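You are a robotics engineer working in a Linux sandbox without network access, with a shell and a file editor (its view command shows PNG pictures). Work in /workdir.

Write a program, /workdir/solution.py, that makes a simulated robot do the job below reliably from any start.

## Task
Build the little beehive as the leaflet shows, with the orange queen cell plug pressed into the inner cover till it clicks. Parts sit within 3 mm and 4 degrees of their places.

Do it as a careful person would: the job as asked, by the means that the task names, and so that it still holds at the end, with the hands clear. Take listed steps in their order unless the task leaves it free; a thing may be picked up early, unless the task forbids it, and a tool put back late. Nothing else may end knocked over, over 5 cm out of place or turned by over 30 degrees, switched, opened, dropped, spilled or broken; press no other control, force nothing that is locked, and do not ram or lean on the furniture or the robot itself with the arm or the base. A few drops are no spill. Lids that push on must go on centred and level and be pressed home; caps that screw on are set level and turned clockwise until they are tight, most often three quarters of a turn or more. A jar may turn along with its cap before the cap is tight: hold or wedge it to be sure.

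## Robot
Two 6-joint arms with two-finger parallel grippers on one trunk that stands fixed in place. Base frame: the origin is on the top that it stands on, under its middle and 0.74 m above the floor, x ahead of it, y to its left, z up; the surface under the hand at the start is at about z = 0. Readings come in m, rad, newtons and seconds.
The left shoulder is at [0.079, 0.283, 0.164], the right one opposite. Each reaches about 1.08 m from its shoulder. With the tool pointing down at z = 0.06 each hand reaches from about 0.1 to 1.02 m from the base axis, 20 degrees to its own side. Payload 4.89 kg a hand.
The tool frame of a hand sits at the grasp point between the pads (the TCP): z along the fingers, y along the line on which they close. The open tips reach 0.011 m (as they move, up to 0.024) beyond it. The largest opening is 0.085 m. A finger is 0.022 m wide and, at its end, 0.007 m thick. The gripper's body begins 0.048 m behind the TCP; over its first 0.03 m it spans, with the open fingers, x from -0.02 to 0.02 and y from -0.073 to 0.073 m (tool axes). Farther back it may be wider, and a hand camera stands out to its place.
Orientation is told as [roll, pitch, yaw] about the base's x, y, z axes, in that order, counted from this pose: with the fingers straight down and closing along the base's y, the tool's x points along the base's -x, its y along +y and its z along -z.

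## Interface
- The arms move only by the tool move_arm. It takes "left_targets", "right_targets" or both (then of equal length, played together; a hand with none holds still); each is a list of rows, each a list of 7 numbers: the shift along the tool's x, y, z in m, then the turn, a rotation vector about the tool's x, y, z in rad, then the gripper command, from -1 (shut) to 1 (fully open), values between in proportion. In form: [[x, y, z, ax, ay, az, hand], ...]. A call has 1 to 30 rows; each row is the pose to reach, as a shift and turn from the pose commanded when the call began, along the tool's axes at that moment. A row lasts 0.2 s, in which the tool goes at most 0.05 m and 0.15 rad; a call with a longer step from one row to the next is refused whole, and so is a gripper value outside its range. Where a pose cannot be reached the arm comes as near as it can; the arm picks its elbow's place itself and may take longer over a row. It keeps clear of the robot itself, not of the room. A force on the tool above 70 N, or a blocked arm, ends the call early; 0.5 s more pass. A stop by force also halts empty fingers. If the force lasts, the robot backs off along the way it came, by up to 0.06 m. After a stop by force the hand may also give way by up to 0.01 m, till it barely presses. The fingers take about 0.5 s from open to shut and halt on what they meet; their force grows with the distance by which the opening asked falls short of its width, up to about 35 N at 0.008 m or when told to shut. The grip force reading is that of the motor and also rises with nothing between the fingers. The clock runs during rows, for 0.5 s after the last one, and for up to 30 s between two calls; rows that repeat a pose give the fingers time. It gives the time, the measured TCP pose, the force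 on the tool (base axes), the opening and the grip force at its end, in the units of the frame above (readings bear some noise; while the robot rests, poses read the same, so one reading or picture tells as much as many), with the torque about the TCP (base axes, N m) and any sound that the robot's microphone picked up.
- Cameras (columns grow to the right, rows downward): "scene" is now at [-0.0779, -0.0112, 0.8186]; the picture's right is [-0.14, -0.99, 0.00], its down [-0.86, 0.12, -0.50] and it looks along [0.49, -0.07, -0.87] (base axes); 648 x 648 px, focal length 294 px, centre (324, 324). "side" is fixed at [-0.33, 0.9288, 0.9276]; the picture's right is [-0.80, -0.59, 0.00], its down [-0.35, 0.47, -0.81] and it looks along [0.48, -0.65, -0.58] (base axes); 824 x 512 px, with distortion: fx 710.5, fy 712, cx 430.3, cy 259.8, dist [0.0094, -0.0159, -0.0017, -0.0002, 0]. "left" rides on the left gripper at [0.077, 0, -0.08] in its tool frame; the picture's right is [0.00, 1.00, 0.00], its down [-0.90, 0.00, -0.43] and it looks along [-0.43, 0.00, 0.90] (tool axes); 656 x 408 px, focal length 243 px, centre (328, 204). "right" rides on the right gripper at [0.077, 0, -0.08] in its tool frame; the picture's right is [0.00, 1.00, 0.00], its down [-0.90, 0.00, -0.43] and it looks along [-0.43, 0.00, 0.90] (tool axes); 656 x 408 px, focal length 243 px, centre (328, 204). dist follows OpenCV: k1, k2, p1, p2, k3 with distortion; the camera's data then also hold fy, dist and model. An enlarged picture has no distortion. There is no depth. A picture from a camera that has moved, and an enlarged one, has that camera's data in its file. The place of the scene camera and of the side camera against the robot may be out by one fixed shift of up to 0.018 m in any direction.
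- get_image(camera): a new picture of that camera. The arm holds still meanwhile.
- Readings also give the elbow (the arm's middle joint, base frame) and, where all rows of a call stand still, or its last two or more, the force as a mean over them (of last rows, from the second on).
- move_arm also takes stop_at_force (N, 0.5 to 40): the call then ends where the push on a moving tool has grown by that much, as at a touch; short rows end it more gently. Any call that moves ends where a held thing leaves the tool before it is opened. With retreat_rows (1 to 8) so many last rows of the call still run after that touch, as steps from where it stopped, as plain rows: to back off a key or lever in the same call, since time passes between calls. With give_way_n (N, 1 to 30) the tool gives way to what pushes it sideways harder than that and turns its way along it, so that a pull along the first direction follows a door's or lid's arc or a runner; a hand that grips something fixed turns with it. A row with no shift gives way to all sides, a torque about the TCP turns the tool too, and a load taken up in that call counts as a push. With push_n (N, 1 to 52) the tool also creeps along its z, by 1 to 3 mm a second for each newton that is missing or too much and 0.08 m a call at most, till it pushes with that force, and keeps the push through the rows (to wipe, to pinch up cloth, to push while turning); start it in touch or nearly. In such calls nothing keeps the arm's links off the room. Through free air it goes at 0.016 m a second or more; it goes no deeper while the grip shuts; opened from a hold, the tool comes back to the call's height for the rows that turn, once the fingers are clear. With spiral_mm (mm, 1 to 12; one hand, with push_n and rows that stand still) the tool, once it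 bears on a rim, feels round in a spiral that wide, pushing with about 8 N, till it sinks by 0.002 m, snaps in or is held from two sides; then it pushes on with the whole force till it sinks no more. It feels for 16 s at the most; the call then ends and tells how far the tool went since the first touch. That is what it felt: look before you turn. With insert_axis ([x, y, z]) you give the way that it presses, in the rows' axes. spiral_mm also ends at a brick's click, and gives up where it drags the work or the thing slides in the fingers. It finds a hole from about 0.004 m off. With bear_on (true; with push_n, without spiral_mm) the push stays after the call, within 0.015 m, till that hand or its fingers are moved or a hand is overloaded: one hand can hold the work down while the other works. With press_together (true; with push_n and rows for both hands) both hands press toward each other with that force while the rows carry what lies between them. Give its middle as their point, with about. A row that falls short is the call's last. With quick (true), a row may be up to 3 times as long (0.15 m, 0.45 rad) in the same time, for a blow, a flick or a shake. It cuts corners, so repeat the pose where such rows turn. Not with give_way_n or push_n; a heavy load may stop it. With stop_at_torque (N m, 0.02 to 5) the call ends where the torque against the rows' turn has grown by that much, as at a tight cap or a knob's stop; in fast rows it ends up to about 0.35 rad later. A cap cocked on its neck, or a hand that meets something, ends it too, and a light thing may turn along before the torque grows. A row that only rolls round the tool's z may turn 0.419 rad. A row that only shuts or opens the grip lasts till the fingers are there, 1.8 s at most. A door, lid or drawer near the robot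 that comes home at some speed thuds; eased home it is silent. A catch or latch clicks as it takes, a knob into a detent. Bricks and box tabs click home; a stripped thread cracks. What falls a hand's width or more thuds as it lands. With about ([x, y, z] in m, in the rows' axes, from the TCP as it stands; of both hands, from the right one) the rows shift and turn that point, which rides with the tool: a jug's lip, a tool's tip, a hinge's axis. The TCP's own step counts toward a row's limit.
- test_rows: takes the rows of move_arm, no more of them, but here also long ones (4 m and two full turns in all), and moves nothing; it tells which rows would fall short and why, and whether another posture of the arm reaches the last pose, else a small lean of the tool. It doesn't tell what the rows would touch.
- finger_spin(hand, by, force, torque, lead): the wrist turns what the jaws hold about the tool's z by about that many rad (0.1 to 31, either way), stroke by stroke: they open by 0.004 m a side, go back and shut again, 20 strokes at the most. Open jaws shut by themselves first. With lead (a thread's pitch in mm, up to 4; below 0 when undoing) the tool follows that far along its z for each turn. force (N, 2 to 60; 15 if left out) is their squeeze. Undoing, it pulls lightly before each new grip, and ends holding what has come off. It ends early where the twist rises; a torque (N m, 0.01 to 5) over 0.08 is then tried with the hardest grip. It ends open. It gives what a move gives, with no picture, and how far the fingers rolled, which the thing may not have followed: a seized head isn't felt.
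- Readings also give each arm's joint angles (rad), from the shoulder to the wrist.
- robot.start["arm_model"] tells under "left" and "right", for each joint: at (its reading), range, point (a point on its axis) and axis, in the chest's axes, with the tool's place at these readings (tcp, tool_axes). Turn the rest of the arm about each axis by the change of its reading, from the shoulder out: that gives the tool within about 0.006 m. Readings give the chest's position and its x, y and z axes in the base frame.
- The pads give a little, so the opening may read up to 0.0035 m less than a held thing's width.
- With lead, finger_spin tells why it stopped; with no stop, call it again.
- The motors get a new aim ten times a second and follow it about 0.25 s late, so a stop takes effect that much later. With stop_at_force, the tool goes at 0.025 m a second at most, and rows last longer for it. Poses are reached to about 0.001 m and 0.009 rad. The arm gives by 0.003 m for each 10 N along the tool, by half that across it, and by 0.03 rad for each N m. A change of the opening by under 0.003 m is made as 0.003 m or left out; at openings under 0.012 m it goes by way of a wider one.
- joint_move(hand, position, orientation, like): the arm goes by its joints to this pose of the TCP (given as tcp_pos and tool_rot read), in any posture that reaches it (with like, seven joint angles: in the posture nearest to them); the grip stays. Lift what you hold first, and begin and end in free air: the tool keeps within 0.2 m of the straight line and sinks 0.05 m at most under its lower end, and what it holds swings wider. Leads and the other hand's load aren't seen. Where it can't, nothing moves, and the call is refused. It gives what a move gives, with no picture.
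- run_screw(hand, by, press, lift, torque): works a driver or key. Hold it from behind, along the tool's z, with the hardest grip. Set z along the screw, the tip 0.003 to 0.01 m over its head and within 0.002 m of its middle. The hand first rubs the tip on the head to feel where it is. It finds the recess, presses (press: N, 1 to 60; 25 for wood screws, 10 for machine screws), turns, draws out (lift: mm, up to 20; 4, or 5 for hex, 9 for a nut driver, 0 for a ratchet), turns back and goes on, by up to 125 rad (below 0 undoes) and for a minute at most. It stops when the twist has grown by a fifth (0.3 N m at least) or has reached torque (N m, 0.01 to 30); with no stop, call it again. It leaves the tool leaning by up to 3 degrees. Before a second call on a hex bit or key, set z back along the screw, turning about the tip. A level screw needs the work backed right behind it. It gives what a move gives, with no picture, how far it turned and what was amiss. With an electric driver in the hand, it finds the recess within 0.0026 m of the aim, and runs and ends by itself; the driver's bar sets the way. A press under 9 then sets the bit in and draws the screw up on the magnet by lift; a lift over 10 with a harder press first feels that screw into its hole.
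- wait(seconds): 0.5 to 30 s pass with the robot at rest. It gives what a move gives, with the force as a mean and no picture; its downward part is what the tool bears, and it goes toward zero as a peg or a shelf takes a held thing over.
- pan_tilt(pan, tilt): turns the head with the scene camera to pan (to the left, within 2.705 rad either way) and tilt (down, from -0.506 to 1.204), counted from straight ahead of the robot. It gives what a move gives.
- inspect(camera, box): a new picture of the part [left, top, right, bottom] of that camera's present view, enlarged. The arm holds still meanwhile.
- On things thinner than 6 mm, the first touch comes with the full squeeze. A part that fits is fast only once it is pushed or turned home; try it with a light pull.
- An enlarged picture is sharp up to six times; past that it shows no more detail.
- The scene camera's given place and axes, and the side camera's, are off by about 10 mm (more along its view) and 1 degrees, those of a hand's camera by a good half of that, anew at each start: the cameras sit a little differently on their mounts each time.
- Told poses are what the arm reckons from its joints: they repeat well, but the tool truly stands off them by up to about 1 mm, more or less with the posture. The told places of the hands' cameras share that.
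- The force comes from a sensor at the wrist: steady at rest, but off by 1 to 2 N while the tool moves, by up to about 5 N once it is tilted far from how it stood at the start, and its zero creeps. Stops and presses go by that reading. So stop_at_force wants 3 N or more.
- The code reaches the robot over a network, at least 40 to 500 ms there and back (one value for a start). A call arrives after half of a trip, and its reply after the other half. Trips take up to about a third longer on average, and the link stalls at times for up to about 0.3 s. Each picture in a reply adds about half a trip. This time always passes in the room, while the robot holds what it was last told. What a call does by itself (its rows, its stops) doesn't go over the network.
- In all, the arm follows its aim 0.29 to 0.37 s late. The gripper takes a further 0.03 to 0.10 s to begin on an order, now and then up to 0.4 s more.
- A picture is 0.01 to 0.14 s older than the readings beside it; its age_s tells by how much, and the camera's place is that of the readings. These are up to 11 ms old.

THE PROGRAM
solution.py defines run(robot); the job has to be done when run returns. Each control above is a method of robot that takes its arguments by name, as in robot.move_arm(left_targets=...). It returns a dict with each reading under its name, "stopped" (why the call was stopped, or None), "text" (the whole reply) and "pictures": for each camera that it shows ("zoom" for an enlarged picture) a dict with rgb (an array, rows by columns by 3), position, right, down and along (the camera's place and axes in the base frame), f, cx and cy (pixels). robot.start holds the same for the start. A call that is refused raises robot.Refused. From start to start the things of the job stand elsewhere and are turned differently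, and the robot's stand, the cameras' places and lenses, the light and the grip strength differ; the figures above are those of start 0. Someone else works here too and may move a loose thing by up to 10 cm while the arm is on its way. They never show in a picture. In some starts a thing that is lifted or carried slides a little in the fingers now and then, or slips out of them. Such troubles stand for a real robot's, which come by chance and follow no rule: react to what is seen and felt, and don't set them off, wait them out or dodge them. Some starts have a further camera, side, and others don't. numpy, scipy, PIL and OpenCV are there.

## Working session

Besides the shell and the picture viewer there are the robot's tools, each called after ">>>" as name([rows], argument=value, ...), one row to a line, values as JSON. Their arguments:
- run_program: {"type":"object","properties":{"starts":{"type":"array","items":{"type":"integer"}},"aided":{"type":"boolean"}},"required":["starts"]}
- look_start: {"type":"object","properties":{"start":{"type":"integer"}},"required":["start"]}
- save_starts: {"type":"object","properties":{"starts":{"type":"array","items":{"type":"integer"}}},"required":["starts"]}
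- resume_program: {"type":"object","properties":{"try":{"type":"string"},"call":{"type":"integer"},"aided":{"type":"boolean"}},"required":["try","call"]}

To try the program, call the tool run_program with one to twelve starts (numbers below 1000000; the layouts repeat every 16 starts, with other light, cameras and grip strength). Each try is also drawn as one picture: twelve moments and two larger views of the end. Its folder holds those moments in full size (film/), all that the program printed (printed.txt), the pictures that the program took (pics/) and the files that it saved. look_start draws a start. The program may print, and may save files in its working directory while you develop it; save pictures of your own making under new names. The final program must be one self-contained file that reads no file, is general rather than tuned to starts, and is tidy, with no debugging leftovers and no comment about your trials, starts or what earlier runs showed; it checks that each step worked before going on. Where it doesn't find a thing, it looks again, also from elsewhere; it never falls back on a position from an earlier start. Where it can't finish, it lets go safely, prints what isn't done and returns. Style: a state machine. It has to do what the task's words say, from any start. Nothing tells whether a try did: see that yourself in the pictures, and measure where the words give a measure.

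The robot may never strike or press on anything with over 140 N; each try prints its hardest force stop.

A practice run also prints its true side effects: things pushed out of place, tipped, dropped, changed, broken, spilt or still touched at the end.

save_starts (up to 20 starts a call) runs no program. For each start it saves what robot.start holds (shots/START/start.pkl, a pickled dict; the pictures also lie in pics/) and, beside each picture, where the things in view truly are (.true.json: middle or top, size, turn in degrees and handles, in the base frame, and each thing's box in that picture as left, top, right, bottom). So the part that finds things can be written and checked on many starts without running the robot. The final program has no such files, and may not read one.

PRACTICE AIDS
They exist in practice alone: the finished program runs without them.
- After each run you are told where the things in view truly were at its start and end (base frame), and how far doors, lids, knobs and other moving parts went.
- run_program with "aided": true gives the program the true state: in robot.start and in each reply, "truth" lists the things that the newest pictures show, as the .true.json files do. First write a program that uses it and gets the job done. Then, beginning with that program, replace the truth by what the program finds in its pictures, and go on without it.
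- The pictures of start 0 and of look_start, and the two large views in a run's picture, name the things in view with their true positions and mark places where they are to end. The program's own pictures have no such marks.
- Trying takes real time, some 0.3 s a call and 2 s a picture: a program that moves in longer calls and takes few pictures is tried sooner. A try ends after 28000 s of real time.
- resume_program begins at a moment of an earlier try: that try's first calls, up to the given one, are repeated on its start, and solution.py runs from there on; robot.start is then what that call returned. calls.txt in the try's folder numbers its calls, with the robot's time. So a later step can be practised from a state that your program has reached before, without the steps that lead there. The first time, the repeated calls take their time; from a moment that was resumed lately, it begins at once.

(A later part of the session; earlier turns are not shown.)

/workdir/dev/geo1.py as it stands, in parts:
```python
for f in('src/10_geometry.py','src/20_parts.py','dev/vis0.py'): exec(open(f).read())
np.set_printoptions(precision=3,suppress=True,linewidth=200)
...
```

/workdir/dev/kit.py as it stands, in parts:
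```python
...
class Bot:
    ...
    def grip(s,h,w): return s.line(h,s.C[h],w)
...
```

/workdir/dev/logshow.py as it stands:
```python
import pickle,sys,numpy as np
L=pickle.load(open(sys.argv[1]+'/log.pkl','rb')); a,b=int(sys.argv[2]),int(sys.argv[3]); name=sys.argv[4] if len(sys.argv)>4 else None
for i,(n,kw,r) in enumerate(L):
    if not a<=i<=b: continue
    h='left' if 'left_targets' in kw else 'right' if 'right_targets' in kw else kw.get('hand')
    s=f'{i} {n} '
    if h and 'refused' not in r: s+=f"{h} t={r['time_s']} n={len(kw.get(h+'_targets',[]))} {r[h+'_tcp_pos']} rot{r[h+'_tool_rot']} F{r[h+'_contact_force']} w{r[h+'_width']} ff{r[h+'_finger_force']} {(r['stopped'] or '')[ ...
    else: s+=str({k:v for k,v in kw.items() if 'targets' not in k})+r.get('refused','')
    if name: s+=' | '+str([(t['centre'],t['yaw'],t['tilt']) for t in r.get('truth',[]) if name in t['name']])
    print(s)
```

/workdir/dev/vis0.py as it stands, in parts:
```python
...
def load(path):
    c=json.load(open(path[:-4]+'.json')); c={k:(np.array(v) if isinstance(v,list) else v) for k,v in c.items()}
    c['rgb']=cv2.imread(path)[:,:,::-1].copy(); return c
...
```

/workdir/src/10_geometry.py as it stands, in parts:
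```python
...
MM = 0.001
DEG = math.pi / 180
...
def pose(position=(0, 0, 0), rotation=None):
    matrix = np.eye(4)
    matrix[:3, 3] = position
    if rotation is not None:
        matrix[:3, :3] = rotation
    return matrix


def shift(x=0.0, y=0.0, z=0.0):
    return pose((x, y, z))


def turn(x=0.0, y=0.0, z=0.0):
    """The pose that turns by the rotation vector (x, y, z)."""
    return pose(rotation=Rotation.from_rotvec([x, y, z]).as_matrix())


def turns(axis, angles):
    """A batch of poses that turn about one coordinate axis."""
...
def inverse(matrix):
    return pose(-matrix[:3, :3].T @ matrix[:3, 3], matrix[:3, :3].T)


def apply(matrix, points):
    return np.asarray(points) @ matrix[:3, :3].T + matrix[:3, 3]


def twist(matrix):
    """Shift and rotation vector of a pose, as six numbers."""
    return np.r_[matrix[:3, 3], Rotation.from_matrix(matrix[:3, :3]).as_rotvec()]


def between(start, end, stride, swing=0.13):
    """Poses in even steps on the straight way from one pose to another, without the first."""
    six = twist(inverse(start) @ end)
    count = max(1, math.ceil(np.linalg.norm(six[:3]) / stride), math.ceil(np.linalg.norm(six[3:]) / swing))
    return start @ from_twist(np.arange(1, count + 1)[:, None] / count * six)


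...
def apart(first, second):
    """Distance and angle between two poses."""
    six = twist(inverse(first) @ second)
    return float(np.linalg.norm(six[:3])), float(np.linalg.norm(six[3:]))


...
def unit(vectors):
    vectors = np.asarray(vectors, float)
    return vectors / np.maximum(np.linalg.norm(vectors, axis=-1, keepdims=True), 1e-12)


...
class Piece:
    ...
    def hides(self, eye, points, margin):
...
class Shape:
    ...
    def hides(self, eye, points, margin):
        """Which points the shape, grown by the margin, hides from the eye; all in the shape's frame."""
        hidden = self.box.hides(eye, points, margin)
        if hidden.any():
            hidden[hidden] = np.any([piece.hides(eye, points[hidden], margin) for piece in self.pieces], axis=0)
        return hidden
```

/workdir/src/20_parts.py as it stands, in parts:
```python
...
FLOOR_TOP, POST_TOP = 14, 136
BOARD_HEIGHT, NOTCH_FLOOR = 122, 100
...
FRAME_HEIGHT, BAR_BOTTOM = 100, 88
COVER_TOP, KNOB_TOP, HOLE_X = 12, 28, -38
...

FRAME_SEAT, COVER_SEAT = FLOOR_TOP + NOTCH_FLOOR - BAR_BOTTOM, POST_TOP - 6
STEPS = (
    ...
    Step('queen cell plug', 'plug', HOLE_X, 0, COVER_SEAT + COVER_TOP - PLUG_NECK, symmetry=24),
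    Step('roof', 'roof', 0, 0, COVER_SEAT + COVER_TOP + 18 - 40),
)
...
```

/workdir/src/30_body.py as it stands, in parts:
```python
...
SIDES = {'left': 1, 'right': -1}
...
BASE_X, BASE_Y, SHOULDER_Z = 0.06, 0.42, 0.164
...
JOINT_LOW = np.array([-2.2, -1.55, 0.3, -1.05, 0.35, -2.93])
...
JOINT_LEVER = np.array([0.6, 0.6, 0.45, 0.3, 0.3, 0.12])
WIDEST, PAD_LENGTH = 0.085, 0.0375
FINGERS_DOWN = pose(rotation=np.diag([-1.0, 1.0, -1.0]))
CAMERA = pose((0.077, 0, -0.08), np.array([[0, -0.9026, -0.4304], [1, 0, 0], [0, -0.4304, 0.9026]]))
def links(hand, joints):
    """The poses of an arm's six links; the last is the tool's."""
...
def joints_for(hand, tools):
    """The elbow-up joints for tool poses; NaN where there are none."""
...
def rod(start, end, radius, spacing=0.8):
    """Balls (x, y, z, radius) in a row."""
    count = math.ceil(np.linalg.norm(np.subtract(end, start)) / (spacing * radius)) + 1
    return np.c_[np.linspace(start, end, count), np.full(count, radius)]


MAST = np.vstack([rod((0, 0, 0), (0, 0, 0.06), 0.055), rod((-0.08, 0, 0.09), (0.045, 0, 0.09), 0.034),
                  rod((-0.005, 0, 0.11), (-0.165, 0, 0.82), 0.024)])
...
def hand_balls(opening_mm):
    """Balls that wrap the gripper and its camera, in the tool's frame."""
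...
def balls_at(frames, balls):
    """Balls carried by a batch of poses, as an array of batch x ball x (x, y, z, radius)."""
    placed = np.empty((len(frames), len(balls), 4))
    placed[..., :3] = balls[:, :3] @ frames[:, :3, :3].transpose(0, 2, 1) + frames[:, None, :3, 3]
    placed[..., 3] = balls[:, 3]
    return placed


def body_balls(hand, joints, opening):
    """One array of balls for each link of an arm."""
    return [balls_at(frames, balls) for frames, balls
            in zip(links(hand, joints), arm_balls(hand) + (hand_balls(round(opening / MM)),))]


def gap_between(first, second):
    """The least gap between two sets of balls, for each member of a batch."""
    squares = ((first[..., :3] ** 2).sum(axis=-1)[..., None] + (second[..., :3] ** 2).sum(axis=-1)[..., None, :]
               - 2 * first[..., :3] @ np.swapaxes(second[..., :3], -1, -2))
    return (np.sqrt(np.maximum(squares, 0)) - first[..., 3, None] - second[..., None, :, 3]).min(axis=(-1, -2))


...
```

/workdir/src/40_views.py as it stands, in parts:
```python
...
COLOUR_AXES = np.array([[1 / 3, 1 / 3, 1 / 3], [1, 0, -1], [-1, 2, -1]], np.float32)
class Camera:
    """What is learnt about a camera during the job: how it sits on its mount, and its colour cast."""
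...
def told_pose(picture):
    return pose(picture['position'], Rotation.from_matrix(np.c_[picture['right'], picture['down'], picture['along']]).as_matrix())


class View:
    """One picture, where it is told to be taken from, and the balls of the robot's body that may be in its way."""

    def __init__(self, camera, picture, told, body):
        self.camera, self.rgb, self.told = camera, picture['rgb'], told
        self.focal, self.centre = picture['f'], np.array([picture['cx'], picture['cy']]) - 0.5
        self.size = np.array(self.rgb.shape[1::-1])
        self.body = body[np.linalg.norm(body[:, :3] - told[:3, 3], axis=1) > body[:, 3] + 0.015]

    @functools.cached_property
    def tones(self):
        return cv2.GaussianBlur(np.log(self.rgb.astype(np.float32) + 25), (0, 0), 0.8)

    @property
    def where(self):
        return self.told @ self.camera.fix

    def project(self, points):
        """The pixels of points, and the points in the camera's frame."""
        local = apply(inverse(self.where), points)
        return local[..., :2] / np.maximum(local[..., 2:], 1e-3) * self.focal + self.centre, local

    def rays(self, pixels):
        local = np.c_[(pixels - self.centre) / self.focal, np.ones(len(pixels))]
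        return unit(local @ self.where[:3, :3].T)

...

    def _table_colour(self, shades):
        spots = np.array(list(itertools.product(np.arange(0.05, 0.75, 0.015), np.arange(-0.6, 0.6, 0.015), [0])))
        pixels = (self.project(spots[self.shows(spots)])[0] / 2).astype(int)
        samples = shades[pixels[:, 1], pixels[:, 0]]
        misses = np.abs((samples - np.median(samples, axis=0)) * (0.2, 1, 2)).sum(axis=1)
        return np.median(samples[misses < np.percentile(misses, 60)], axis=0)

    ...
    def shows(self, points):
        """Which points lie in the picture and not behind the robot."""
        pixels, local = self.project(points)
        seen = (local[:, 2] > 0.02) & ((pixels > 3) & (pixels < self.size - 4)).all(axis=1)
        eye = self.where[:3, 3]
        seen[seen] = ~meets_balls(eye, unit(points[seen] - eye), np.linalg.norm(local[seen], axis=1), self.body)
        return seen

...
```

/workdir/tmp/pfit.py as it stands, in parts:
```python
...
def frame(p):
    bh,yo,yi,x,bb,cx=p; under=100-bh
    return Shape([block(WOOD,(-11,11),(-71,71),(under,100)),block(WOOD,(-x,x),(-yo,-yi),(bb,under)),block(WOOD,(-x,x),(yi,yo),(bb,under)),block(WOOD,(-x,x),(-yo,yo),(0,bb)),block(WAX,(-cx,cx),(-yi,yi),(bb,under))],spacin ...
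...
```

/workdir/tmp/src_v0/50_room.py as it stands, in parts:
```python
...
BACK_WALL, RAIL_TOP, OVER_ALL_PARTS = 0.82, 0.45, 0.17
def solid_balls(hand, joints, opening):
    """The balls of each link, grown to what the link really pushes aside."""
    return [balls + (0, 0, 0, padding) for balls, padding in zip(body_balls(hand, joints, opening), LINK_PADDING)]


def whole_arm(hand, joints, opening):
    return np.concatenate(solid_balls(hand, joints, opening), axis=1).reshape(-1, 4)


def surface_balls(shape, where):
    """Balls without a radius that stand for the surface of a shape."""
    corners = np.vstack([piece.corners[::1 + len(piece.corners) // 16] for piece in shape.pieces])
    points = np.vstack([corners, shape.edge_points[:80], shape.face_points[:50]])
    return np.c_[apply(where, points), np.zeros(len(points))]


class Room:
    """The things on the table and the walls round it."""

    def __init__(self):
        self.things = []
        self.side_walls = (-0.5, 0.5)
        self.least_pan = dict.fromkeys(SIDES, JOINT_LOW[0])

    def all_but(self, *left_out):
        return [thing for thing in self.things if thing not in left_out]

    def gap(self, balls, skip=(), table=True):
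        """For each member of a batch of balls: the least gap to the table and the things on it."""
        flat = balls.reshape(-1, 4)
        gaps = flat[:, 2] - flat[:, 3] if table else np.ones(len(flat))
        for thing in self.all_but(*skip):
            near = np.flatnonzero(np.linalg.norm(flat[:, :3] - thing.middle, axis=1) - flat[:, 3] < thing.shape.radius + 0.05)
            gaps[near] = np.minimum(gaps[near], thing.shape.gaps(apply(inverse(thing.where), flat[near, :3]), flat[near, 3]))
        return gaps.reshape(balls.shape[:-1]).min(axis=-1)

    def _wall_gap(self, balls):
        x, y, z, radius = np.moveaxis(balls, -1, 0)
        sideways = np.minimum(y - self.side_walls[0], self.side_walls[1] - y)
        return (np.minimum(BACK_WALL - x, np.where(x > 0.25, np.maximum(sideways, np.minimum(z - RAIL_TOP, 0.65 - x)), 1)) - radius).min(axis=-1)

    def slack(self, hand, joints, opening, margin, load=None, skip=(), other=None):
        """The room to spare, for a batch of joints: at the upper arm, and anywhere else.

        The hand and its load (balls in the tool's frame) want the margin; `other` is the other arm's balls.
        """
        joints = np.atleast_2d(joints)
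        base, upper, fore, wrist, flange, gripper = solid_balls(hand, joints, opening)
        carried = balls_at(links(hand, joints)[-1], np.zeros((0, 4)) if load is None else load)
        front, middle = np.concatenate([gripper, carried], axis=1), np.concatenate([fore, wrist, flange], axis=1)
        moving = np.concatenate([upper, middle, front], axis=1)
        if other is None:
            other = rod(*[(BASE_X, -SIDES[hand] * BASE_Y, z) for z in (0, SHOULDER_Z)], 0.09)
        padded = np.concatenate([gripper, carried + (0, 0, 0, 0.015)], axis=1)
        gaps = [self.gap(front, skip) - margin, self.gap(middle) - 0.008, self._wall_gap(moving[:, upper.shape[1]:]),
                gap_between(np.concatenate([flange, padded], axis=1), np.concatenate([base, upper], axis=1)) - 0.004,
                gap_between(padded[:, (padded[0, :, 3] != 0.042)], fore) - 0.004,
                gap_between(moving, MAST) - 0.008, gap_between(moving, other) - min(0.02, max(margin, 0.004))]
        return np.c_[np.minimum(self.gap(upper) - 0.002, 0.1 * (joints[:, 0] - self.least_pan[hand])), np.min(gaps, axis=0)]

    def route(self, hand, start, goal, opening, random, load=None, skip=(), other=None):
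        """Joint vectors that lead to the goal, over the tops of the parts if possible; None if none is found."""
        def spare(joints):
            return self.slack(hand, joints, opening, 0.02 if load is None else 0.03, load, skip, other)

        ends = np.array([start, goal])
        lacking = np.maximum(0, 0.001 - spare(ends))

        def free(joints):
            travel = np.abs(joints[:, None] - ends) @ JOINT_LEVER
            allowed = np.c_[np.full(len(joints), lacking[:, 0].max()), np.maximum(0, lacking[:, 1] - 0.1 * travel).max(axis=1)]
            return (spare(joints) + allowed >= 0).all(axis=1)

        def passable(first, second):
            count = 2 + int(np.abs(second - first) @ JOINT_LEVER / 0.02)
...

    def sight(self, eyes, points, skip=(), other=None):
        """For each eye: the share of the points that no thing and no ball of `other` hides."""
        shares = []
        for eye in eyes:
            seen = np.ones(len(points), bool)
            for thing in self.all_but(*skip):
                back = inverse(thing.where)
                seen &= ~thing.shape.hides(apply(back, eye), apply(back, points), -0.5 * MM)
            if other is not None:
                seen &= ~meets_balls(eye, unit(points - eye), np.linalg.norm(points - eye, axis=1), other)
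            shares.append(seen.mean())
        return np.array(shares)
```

```bash
cd /workdir; python - <<'E'
def sub(path,old,new):
    s=open(path).read(); assert s.count(old)==1,(path,old,s.count(old)); open(path,'w').write(s.replace(old,new))
sub('src/20_parts.py',"FRAME_SEAT, COVER_SEAT = FLOOR_TOP + NOTCH_FLOOR - BAR_BOTTOM, POST_TOP - 6","FRAME_SEAT, COVER_SEAT, ROOF_SEAT = FLOOR_TOP + NOTCH_FLOOR - BAR_BOTTOM, POST_TOP - 6, 120")
sub('src/20_parts.py',"COVER_SEAT + COVER_TOP + 18 - 40","ROOF_SEAT")
s=open('src/50_room.py').read(); i=s.index('class Room:'); j=s.index('    def route(')
s=s[:i]+'''class Room:
    """The things on the table and the walls round it. While some are not found, all below `level` counts as taken."""

    def __init__(self):
        self.things = []
        self.level = 0.0
        self.side_walls = (-0.5, 0.5)
        self.least_pan = dict.fromkeys(SIDES, JOINT_LOW[0])

    def all_but(self, *left_out):
        return [thing for thing in self.things if thing not in left_out]

    def gap(self, balls, skip=()):
        """For each member of a batch of balls: the least gap to the things."""
        flat = balls.reshape(-1, 4)
        gaps = np.ones(len(flat))
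        for thing in self.all_but(*skip):
            near = np.flatnonzero(np.linalg.norm(flat[:, :3] - thing.middle, axis=1) - flat[:, 3] < thing.shape.radius + 0.05)
            if len(near):
                gaps[near] = np.minimum(gaps[near], thing.shape.gaps(apply(inverse(thing.where), flat[near, :3]), flat[near, 3]))
        return gaps.reshape(balls.shape[:-1]).min(axis=-1)

    def _table_gap(self, balls):
        return (balls[..., 2] - balls[..., 3]).min(axis=-1) - self.level

    def _wall_gap(self, balls):
        x, y, z, radius = np.moveaxis(balls, -1, 0)
        sideways = np.minimum(y - self.side_walls[0], self.side_walls[1] - y)
        return (np.minimum(BACK_WALL - x, np.where(x > 0.25, np.maximum(sideways, np.minimum(z - RAIL_TOP, 0.65 - x)), 1)) - radius).min(axis=-1)

    def slack(self, hand, joints, opening, load=None, skip=(), other=None):
        """The room to spare for a batch of joints, in four columns.

        They tell it for the upper arm, for the rest of the arm, for the hand and its load (balls in the
        tool's frame) among the things, and toward the balls of the other arm.
        """
        joints = np.atleast_2d(joints)
        base, upper, fore, wrist, flange, gripper = solid_balls(hand, joints, opening)
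        carried = balls_at(links(hand, joints)[-1], np.zeros((0, 4)) if load is None else load)
        front, middle = np.concatenate([gripper, carried], axis=1), np.concatenate([fore, wrist, flange], axis=1)
        moving = np.concatenate([upper, middle, front], axis=1)
        if other is None:
            other = rod(*[(BASE_X, -SIDES[hand] * BASE_Y, z) for z in (0, SHOULDER_Z)], 0.09)
        padded = np.concatenate([gripper, carried + (0, 0, 0, 0.015)], axis=1)
        rest = [np.minimum(self.gap(middle, skip), self._table_gap(middle)) - 0.008, self._wall_gap(moving[:, upper.shape[1]:]),
                gap_between(np.concatenate([flange, padded], axis=1), np.concatenate([base, upper], axis=1)) - 0.004,
                gap_between(padded[:, (padded[0, :, 3] != 0.042)], fore) - 0.004, gap_between(moving, MAST) - 0.008]
        return np.c_[np.minimum(self.gap(upper, skip) - 0.002, 0.1 * (joints[:, 0] - self.least_pan[hand])), np.min(rest, axis=0),
                     np.minimum(self.gap(front, skip), self._table_gap(front)), gap_between(moving, other)]

'''+s[j:]
s=s.replace("return self.slack(hand, joints, opening, 0.02 if load is None else 0.03, load, skip, other)","return self.slack(hand, joints, opening, load, skip, other) - (0, 0, 0.02 if load is None else 0.03, 0.02)")
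s=s.replace("""            allowed = np.c_[np.full(len(joints), lacking[:, 0].max()), np.maximum(0, lacking[:, 1] - 0.1 * travel).max(axis=1)]
""","""            allowed = np.maximum(0, lacking - travel[..., None] * (0, 0.02, 0.1, 0.1)).max(axis=1)
""")
i=s.index('    def sight(')
s=s[:i]+'''    def unhidden(self, eye, points):
        """Which points no thing hides from the eye."""
        seen = np.ones(len(points), bool)
        for thing in self.things:
            back = inverse(thing.where)
            seen &= ~thing.shape.hides(apply(back, eye), apply(back, points), -1.5 * MM)
        return seen
'''
open('src/50_room.py','w').write(s)
E
cat > src/55_arms.py <<'E'


# ---------------------------------------------------------------- moving an arm

STRIDE, TOUCH = 0.042, 6
REST = np.array([0.1, -0.4, 1.6, 1.2, math.pi / 2, 0])


class Setback(Exception):
    """A step has not gone as planned."""


class Arm:
    """An arm with its camera. `load` is the thing in its fingers and `hold` that thing's pose in the tool's frame."""

    def __init__(self, robot, hand, readings, room, random):
        self.robot, self.hand, self.readings, self.room, self.random = robot, hand, readings, room, random
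        self.camera = Camera(hand, robot.start['pictures'][hand])
        self.opening = WIDEST
        self.other = self.load = self.hold = self.grip = None

    @property
    def tool(self):
        rotation = Rotation.from_euler('xyz', self.readings[self.hand + '_tool_rot']).as_matrix()
        return pose(self.readings[self.hand + '_tcp_pos'], rotation) @ FINGERS_DOWN

    @property
    def joints(self):
        return np.delete(self.readings[self.hand + '_joint angles'], 2)

    @property
    def width(self):
        return float(np.clip(self.readings[self.hand + '_width'], 0, WIDEST))

    @property
    def balls(self):
        return whole_arm(self.hand, self.joints, self.width)

    @property
    def load_balls(self):
        return surface_balls(self.load.shape, self.hold) if self.load else None

    def take_readings(self, reply):
        """Notes a reply, and where the things in both hands now are."""
        self.readings.update({'heard': None, **reply})
        for arm in (self, self.other):
            if arm.load and arm.width < min(0.002, arm.grip.width / 3):
                lost, arm.load = arm.load, None
                if arm.other.load is not lost:
                    self.room.things.remove(lost)
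                raise Setback(f'the {lost.kind} has slipped out of the {arm.hand} hand')
            if arm.load:
                arm.load.where = arm.tool @ arm.hold

    def settle(self):
        self.take_readings(self.robot.wait(seconds=0.5))

    def _send(self, rows, **guard):
        rows = [[*map(float, row), self.opening / (WIDEST / 2) - 1] for row in rows]
        reply = self.robot.move_arm(**{self.hand + '_targets': rows}, **guard)
        self.take_readings(reply)
        if reply['stopped'] and 'as much as was asked' not in reply['stopped']:
            self.settle()
            raise Setback(reply['stopped'])
        return bool(reply['stopped'])

    def follow(self, tools, **guard):
        """Leads the tool through poses that lie close together; tells whether a touch has ended the move."""
        tools = list(tools)
        while tools:
            tools[:1] = between(self.tool, tools[0], STRIDE)
            back = inverse(self.tool)
            rows = [twist(back @ tool) for tool in tools[:30]]
            rows = list(itertools.takewhile(lambda row: np.linalg.norm(row[3:]) < 1.5, rows))
            if self._send(rows, **guard):
                return True
            distance, angle = apart(self.tool, tools[len(rows) - 1])
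            if distance > 0.02 or angle > 0.08:
                raise Setback(f'the {self.hand} hand did not get where it was sent')
            del tools[:len(rows)]
        return False

    def line(self, goal, stride=STRIDE, **guard):
        return self.follow(between(self.tool, goal, stride), **guard)

    def set_opening(self, opening):
        self.opening = opening
        self._send(np.zeros((2, 6)))

    def travel(self, goal, opening=None):
        """Goes to a joint vector by a free route; tells whether there is one."""
        opening = self.opening if opening is None else opening
        route = self.room.route(self.hand, self.joints, goal, max(self.width, opening), self.random,
                                self.load_balls, [self.load], self.other.balls)
        if route is None:
            return False
        tools = []
        for start, end in itertools.pairwise([self.joints, *route]):
            way = links(self.hand, np.linspace(start, end, 41))[-1]
            most = np.max([apart(first, second) for first, second in itertools.pairwise(way)], axis=0)
            count = max(1, math.ceil(40 * max(most / (STRIDE, 0.13))))
            tools += list(links(self.hand, np.linspace(start, end, count + 1)[[*range(1, count + 1), count]])[-1])
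        self.opening = opening
        self.follow(tools)
        return True

    def rest(self):
        """Folds the arm up, out of the scene camera's way."""
        return any(self.travel(REST + (pan, 0, 0, 0, 0, 0), None if self.load else WIDEST) for pan in (0, 0.15, 0.3))


def cheapest(options, surcharge):
    """Of (cost, ...) tuples, the one that is cheapest with its surcharge, which is only worked out where it may matter."""
    best = (math.inf,)
    for cost, *rest in sorted(options, key=lambda option: option[0]):
        if cost >= best[0]:
            break
        best = min(best, (cost + surcharge(*rest), *rest), key=lambda option: option[0])
    return best if len(best) > 1 else None
E
cat > src/60_eyes.py <<'E'


# ---------------------------------------------------------------- taking pictures from good places

SPARE_POSTURES = REST + np.array([(pan, lift, 0, 0, 0, 0) for pan in (0, 0.2, -0.4, -0.8) for lift in (0, -0.4)])


def samples(*things):
    """Points spread over the surfaces of things."""
    return np.vstack([apply(thing.where, thing.shape.face_points[:60]) for thing in things])


class Eyes:
    """The three cameras."""

    def __init__(self, robot, arms, room, random):
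        self.robot, self.arms, self.room, self.random = robot, arms, room, random
        self.scene = Camera('scene', robot.start['pictures']['scene'])
        self.cameras = [self.scene] + [arm.camera for arm in arms.values()]
        for camera in self.cameras:
            self.view(camera).learn_colour_cast()

    def view(self, camera, picture=None):
        """A picture as taken just now; without one, just what the camera would have in its field."""
        told = told_pose(camera.first_picture) if camera is self.scene else self.arms[camera.name].tool @ CAMERA
        body = [balls[0] for arm in self.arms.values() for balls in body_balls(arm.hand, arm.joints, arm.width)]
        return View(camera, picture or camera.first_picture, told, np.vstack(body + [MAST]))

    def take(self, camera, points=None, margin=0.02):
        """A new picture, enlarged as far as it still shows the points with a margin round them."""
        field = self.view(camera)
        if points is not None:
            pixels, local = field.project(points)
            border = margin * field.focal / np.maximum(local[:, 2:], 0.02)
            low, high = np.clip([(pixels - border).min(axis=0), (pixels + border).max(axis=0)], 0, field.size)
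            half = max(1 / 6, *((high - low) / field.size)) * field.size / 2
            if half[0] < 0.42 * field.size[0]:
                middle = np.clip((low + high) / 2, half, field.size - half)
                box = [int(round(value)) for value in (*(middle - half), *(middle + half))]
                return self.view(camera, self.robot.inspect(camera=camera.name, box=box)['pictures']['zoom'])
        return self.view(camera, self.robot.get_image(camera=camera.name)['pictures'][camera.name])

    def views_of(self, points, margin=0.02):
        """New pictures from each camera that has a fair share of the points in sight."""
        self.arms['left'].settle()
        fields = [self.view(camera) for camera in self.cameras]
        return [self.take(field.camera, points, margin) for field in fields
                if (field.shows(points) & self.room.unhidden(field.where[:3, 3], points)).mean() > 0.06]

    def _vantages(self, target, distances, count=2500):
        """Random poses of a hand whose camera has the target a little above the middle of its picture."""
        bearing, roll = self.random.uniform(-math.pi, math.pi, (2, count))
        steepness = self.random.uniform(8 * DEG, 65 * DEG, count)
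        cameras = shift(*target) @ turns(2, bearing) @ turns(0, math.pi - steepness) @ turns(2, roll)
        cameras[:, :3, 3] -= cameras[:, :3, 2] * self.random.uniform(*distances, (count, 1))
        return cameras @ turn(x=-9 * DEG) @ inverse(CAMERA)

    def go_and_see(self, arm, points, dislike, distances=(0.27, 0.36), clear_of=None, in_the_way=None):
        """Takes a hand to where its camera sees the points well; tells whether it found a place.

        `dislike` gives a cost for a batch of camera poses. The arm keeps away from the balls `clear_of`
        and looks past the balls `in_the_way`; both are the other arm as it stands if left out.
        """
        present = arm.other.balls
        clear_of = present if clear_of is None else np.vstack([clear_of, present])
        in_the_way = present if in_the_way is None else in_the_way
        joints = joints_for(arm.hand, self._vantages((points.min(axis=0) + points.max(axis=0)) / 2, distances))
        joints = np.vstack([arm.joints, SPARE_POSTURES, joints[np.isfinite(joints).all(axis=1)]])
        tools = links(arm.hand, joints)[-1]
        costs = (dislike(tools @ CAMERA) + 0.4 * np.linalg.norm((joints - arm.joints) * JOINT_LEVER, axis=1)
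                 + 0.3 * np.linalg.norm((joints - REST) * JOINT_LEVER, axis=1) + 0.25 * (np.arange(len(joints)) > 0))
        fingers = hand_balls(round(WIDEST / MM))

        @functools.cache
        def surcharge(k):
            if (self.room.slack(arm.hand, joints[k], WIDEST, other=clear_of)[0] < (0, 0.005, 0.04, 0.04)).any():
                return math.inf
            body = np.vstack([balls_at(tools[k:k + 1], fingers)[0], in_the_way])
            field = View(arm.camera, arm.camera.first_picture, tools[k] @ CAMERA, body)
            seen = field.shows(points) & self.room.unhidden(field.where[:3, 3], points)
            return 3 * max(0.0, 1 - seen.mean() / 0.45) + max(0.0, np.linalg.norm(points.mean(axis=0) - field.where[:3, 3]) - distances[1]) * 4

        options = {k: (cost, k) for k, cost in enumerate(costs)}
        for _ in range(4):
            choice = cheapest(options.values(), surcharge)
            if choice is None:
                break
            if choice[1] == 0 and arm.opening == WIDEST or arm.travel(joints[choice[1]], WIDEST):
                return True
            del options[choice[1]]
        return False


def likeness(earlier):
    """A dislike for camera poses that are close to those of some earlier views."""
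    def dislike(cameras):
        gaps = [np.linalg.norm(cameras[:, :3, 3] - view.told[:3, 3], axis=1) / 0.2
                + 0.4 * np.linalg.norm(cameras[:, :3, 0] - view.told[:3, 0], axis=1) for view in earlier]
        return 2 * np.maximum(0, 1.6 - np.min(gaps + [np.full(len(cameras), 1.6)], axis=0))
    return dislike


def askance(target, axis):
    """A dislike for camera poses that do not see the target along an axis, from either side."""
    return lambda cameras: 2 * (1 - np.abs(unit(cameras[:, :3, 3] - target) @ axis))
E
python - <<'E'
def sub(path,old,new):
    s=open(path).read(); assert s.count(old)==1,(path,old,s.count(old)); open(path,'w').write(s.replace(old,new))
p='/workdir/src/40_views.py'
sub(p,'''    @functools.cached_property
    def colours(self):
        """At half size: for each colour, how much a pixel speaks for it (up to 1) or against it."""
        small = cv2.resize(cv2.GaussianBlur(self.rgb, (0, 0), 0.7), None, fx=0.5, fy=0.5, interpolation=cv2.INTER_AREA)
        shades = np.log(small.astype(np.float32) + 8) @ COLOUR_AXES.T
        if self.camera.table_colour is None:
            self.camera.table_colour = self._table_colour(shades)
        shades -= self.camera.table_colour
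''','''    def _shades(self):
        small = cv2.resize(cv2.GaussianBlur(self.rgb, (0, 0), 0.7), None, fx=0.5, fy=0.5, interpolation=cv2.INTER_AREA)
        return np.log(small.astype(np.float32) + 8) @ COLOUR_AXES.T

    @functools.cached_property
    def colours(self):
        """At half size: for each colour, how much a pixel speaks for it (up to 1) or against it."""
        shades = self._shades() - self.camera.table_colour
''')
sub(p,'''    def _table_colour(self, shades):
''','''    def learn_colour_cast(self):
''')
sub(p,"samples = shades[pixels[:, 1], pixels[:, 0]]","samples = self._shades()[pixels[:, 1], pixels[:, 0]]")
sub(p,"        return np.median(samples[misses","        self.camera.table_colour = np.median(samples[misses")
E
```

```text
(no output)
```

```bash
cd /workdir; grep -n "plug\|^in \|press" runs/009_start0/printed.txt | cut -c1-260 | head -24; python dev/logshow.py runs/009_start0 262 286 plug | cut -c1-230
```

```text
27:plug [0.5837, -0.0951, 0.029] [-0.3, -0.3, 0.5] 0.0215  
29:{'name': 'queen cell plug', 'centre': [0.394, -0.029, 0.165], 'size': [0.022, 0.022, 0.042], 'yaw': 12.0, 'tilt': 1, 'foot_top_z': [0.143, 0.186]}
30:in 35.0 [0.408, -0.0285, 0.1889] [-0.7, -0.9, 2.6] 0.0215  stopped in row 3 (right hand):
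31:{'name': 'queen cell plug', 'centre': [0.394, -0.029, 0.159], 'size': [0.022, 0.022, 0.042], 'yaw': 12.0, 'tilt': 2, 'foot_top_z': [0.138, 0.18]}
32:{'name': 'queen cell plug', 'centre': [0.396, -0.024, 0.156], 'size': [0.022, 0.022, 0.042], 'yaw': 9.0, 'tilt': 14, 'foot_top_z': [0.132, 0.18]}
33:press 5 [0.3929, -0.0278, 0.1989] [0.9, -1.2, 5.1] 0.0 snap stopped in row 5 (right hand):
34:{'name': 'queen cell plug', 'centre': [0.398, -0.023, 0.153], 'size': [0.022, 0.022, 0.042], 'yaw': 9.0, 'tilt': 12, 'foot_top_z': [0.13, 0.176]}
35:press 10 [0.3925, -0.0285, 0.2007] [0.2, -0.1, 1.6] 0.0  stopped in row 6 (right hand):
36:{'name': 'queen cell plug', 'centre': [0.397, -0.024, 0.154], 'size': [0.022, 0.022, 0.042], 'yaw': 10.0, 'tilt': 14, 'foot_top_z': [0.131, 0.178]}
37:press 15 [0.393, -0.0285, 0.2004] [-0.3, 0.2, 1.7] 0.0  stopped in row 8 (right hand):
38:{'name': 'queen cell plug', 'centre': [0.398, -0.023, 0.154], 'size': [0.022, 0.022, 0.042], 'yaw': 10.0, 'tilt': 14, 'foot_top_z': [0.131, 0.178]}
39:press 22 [0.3934, -0.0275, 0.1987] [0.5, -1.2, 5.5] 0.0  stopped in row 12 (right hand)
40:{'name': 'queen cell plug', 'centre': [0.4, -0.022, 0.153], 'size': [0.022, 0.022, 0.042], 'yaw': 10.0, 'tilt': 13, 'foot_top_z': [0.129, 0.176]}
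41:press 30 [0.3935, -0.028, 0.1979] [1.3, -0.2, 4.9] 0.0  stopped in row 12 (right hand)
42:{'name': 'queen cell plug', 'centre': [0.401, -0.022, 0.152], 'size': [0.022, 0.022, 0.042], 'yaw': 10.0, 'tilt': 13, 'foot_top_z': [0.128, 0.175]}
262 move_arm right t=630.5 n=18 [0.338, -0.0668, 0.4398] rot[-0.646, -0.546, 0.838] F[0.8, -1.4, 0.1] w0.0215 ff35.1   | [([0.353, -0.078, 0.412], -147.0, 32)]
263 move_arm right t=632.9 n=6 [0.3379, -0.0669, 0.4398] rot[-0.822, -0.004, 1.438] F[0.3, -1.1, -0.1] w0.0215 ff35.4   | [([0.359, -0.082, 0.419], -126.0, 61)]
264 inspect {'camera': 'scene', 'box': [273, 178, 372, 277]} | [([0.359, -0.082, 0.419], -126.0, 61)]
265 move_arm right t=638.8 n=18 [0.3902, -0.0351, 0.2609] rot[0.279, -0.473, 2.862] F[-1.2, -0.8, 1.0] w0.0215 ff34.5   | [([0.386, -0.043, 0.229], 8.0, 23)]
266 move_arm right t=640.8 n=4 [0.4074, -0.0283, 0.2536] rot[0.0, -0.803, 3.142] F[-1.1, -1.2, 0.2] w0.0215 ff34.6   | [([0.394, -0.029, 0.224], 12.0, 0)]
267 move_arm right t=642.5 n=2 [0.4074, -0.0286, 0.1948] rot[0.003, -0.81, 3.14] F[-0.5, -1.7, 6.9] w0.0215 ff35.0   | [([0.394, -0.029, 0.165], 12.0, 1)]
268 inspect {'camera': 'right', 'box': [185, 85, 470, 261]} | [([0.394, -0.029, 0.165], 12.0, 1)]
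269 inspect {'camera': 'scene', 'box': [262, 255, 351, 344]} | [([0.394, -0.029, 0.165], 12.0, 1)]
270 move_arm right t=645.9 n=9 [0.408, -0.0285, 0.1889] rot[0.002, -0.806, 3.14] F[-0.7, -0.9, 2.6] w0.0215 ff34.4 stopped in row 3 (right hand): the force on the to  | [([0.394, -0.029, 0.159], 12.0, 2)]
271 inspect {'camera': 'right', 'box': [185, 94, 471, 272]} | [([0.394, -0.029, 0.159], 12.0, 2)]
272 move_arm right t=648.4 n=1 [0.4071, -0.0282, 0.1893] rot[0.0, -0.803, 3.142] F[-0.1, -0.6, 0.3] w0.0406 ff0.1   | [([0.396, -0.024, 0.156], 9.0, 14)]
273 move_arm right t=650.0 n=2 [0.4645, -0.0281, 0.2449] rot[0.0, -0.801, 3.14] F[-1.2, -0.7, 0.0] w0.0406 ff0.2   | [([0.396, -0.024, 0.156], 9.0, 14)]
274 inspect {'camera': 'right', 'box': [234, 91, 422, 208]} | [([0.396, -0.024, 0.156], 9.0, 14)]
275 move_arm right t=655.7 n=18 [0.4133, -0.0255, 0.2395] rot[0.148, 0.164, 0.917] F[-0.4, 0.1, -0.1] w0.0 ff24.6   | [([0.396, -0.024, 0.156], 9.0, 14)]
276 move_arm right t=658.3 n=7 [0.3917, -0.0289, 0.2447] rot[-0.002, -0.005, -0.002] F[0.0, -0.4, 0.0] w0.0 ff24.3   | [([0.396, -0.024, 0.156], 9.0, 14)]
277 move_arm right t=660.0 n=2 [0.3924, -0.0282, 0.2001] rot[0.002, -0.007, -0.002] F[-1.9, -1.3, 14.6] w0.0 ff24.6   | [([0.397, -0.024, 0.154], 9.0, 11)]
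278 move_arm right t=661.9 n=18 [0.3929, -0.0278, 0.1989] rot[0.0, -0.007, 0.0] F[0.9, -1.2, 5.1] w0.0 ff25.0 stopped in row 5 (right hand): the force on the to snap | [([0.398, -0.023, 0.153], 9.0, 12)]
279 move_arm right t=663.3 n=1 [0.3922, -0.0287, 0.2036] rot[-0.002, -0.005, -0.002] F[-0.2, -0.3, -0.6] w0.0 ff24.9   | [([0.397, -0.024, 0.154], 9.0, 14)]
280 move_arm right t=665.5 n=18 [0.3925, -0.0285, 0.2007] rot[-0.002, -0.005, -0.002] F[0.2, -0.1, 1.6] w0.0 ff24.5 stopped in row 6 (right hand): the force on the to  | [([0.397, -0.024, 0.154], 10.0, 14)]
281 move_arm right t=667.0 n=1 [0.3923, -0.0286, 0.2066] rot[0.0, -0.005, -0.002] F[-0.3, -0.5, -0.9] w0.0 ff24.5   | [([0.397, -0.024, 0.154], 10.0, 14)]
282 move_arm right t=669.7 n=18 [0.393, -0.0285, 0.2004] rot[0.001, -0.009, 0.0] F[-0.3, 0.2, 1.7] w0.0 ff24.5 stopped in row 8 (right hand): the force on the to  | [([0.398, -0.023, 0.154], 10.0, 14)]
283 move_arm right t=671.4 n=1 [0.3921, -0.0284, 0.2062] rot[0.003, 0.0, 0.0] F[0.3, 0.2, -0.4] w0.0 ff24.7   | [([0.398, -0.023, 0.154], 10.0, 14)]
284 move_arm right t=674.8 n=18 [0.3934, -0.0275, 0.1987] rot[0.007, -0.005, -0.002] F[0.5, -1.2, 5.5] w0.0 ff24.6 stopped in row 12 (right hand): the force on the t  | [([0.4, -0.022, 0.153], 10.0, 13)]
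285 move_arm right t=676.3 n=1 [0.392, -0.0286, 0.2021] rot[0.005, 0.0, -0.002] F[-0.5, 0.0, -0.5] w0.0 ff24.8   | [([0.399, -0.023, 0.154], 10.0, 14)]
286 move_arm right t=679.7 n=18 [0.3935, -0.028, 0.1979] rot[0.007, -0.001, 0.005] F[1.3, -0.2, 4.9] w0.0 ff25.1 stopped in row 12 (right hand): the force on the t  | [([0.401, -0.022, 0.152], 10.0, 13)]
```

```bash
cd /workdir; grep -il "plug" runs/*/printed.txt; grep -n -i "plug\|press\|snap\|click" runs/005_start0/printed.txt runs/006_start*/printed.txt runs/003_start0/printed.txt | cut -c1-250 | head -40; sed -n 18,28p runs/009_start0/printed.txt | cut -c1-250; sed -n 43,50p runs/009_start0/printed.txt | cut -c1-250; python dev/logshow.py runs/009_start0 268 269 cover | cut -c1-230;  python dev/logshow.py runs/009_start0 286 290 cover | cut -c1-330
```

```text
runs/002_start0/printed.txt
runs/009_start0/printed.txt
got wax frame [0.1384, -0.2239, 0.1042] [-0.5, -0.2, 0.5] 0.0215  
seat frame 2.6 [0.3894, 0.0311, 0.1226] [-0.1, -0.8, 0.1] 0.0215  stopped in row 13 (right hand)
SHORT oached as far as the arm can: row 2 (row 2: the arm would meet the robot's body; short by 0.019 m and 0.0 rad)
got fondant feeder [0.2655, -0.3771, 0.1244] [-0.2, 0.0, -0.4] 0.0  
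seat feeder 80.1 [0.3945, 0.0713, 0.2101] [-0.3, -0.2, 0.1] 0.0  stopped in row 6 (right hand):
got hive roof [0.5284, -0.2367, 0.0746] [-1.3, -0.4, -0.1] 0.0179  
got inner cover [0.5017, 0.2655, 0.0361] [-0.6, -0.9, 8.3] 0.0218  
seat cover 22.8 [0.3878, 0.0115, 0.1918] [0.1, -1.4, 2.1] 0.0215  stopped in row 2 (left hand): 
{'name': 'inner cover', 'centre': [0.389, 0.009, 0.168], 'size': [0.218, 0.158, 0.028], 'yaw': 96.0, 'tilt': 15, 'foot_top_z': [0.129, 0.208]}
plug [0.5837, -0.0951, 0.029] [-0.3, -0.3, 0.5] 0.0215  
[[ 0.4366  0.495   1.4618  1.2031  1.2617 -2.8281]]
got hive roof [0.5248, -0.2901, 0.0732] [0.0, -0.2, 0.2] 0.0  
seat roof 7.0 [0.3866, 0.0101, 0.206] [0.3, 0.2, 1.8] 0.0  stopped in row 3 (right hand):
268 inspect {'camera': 'right', 'box': [185, 85, 470, 261]} | [([0.39, 0.01, 0.168], 97.0, 14)]
269 inspect {'camera': 'scene', 'box': [262, 255, 351, 344]} | [([0.39, 0.01, 0.168], 97.0, 14)]
286 move_arm right t=679.7 n=18 [0.3935, -0.028, 0.1979] rot[0.007, -0.001, 0.005] F[1.3, -0.2, 4.9] w0.0 ff25.1 stopped in row 12 (right hand): the force on the t  | [([0.397, 0.017, 0.165], 99.0, 13)]
287 move_arm right t=681.2 n=1 [0.3917, -0.0299, 0.2014] rot[-0.002, 0.009, 0.005] F[0.0, -0.1, -0.4] w0.0 ff24.5   | [([0.396, 0.016, 0.167], 99.0, 14)]
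288 move_arm right t=683.0 n=3 [0.3915, -0.0298, 0.2919] rot[-0.007, 0.007, -0.002] F[-0.4, -0.2, -0.9] w0.0499 ff0.1   | [([0.396, 0.016, 0.167], 99.0, 14)]
289 inspect {'camera': 'right', 'box': [251, 125, 408, 223]} | [([0.396, 0.016, 0.167], 99.0, 14)]
290 move_arm right t=686.7 n=8 [0.3443, -0.2558, 0.4555] rot[-0.007, 0.003, 0.096] F[0.1, -0.2, 0.3] w0.0499 ff0.1   | [([0.396, 0.016, 0.167], 99.0, 14)]
```

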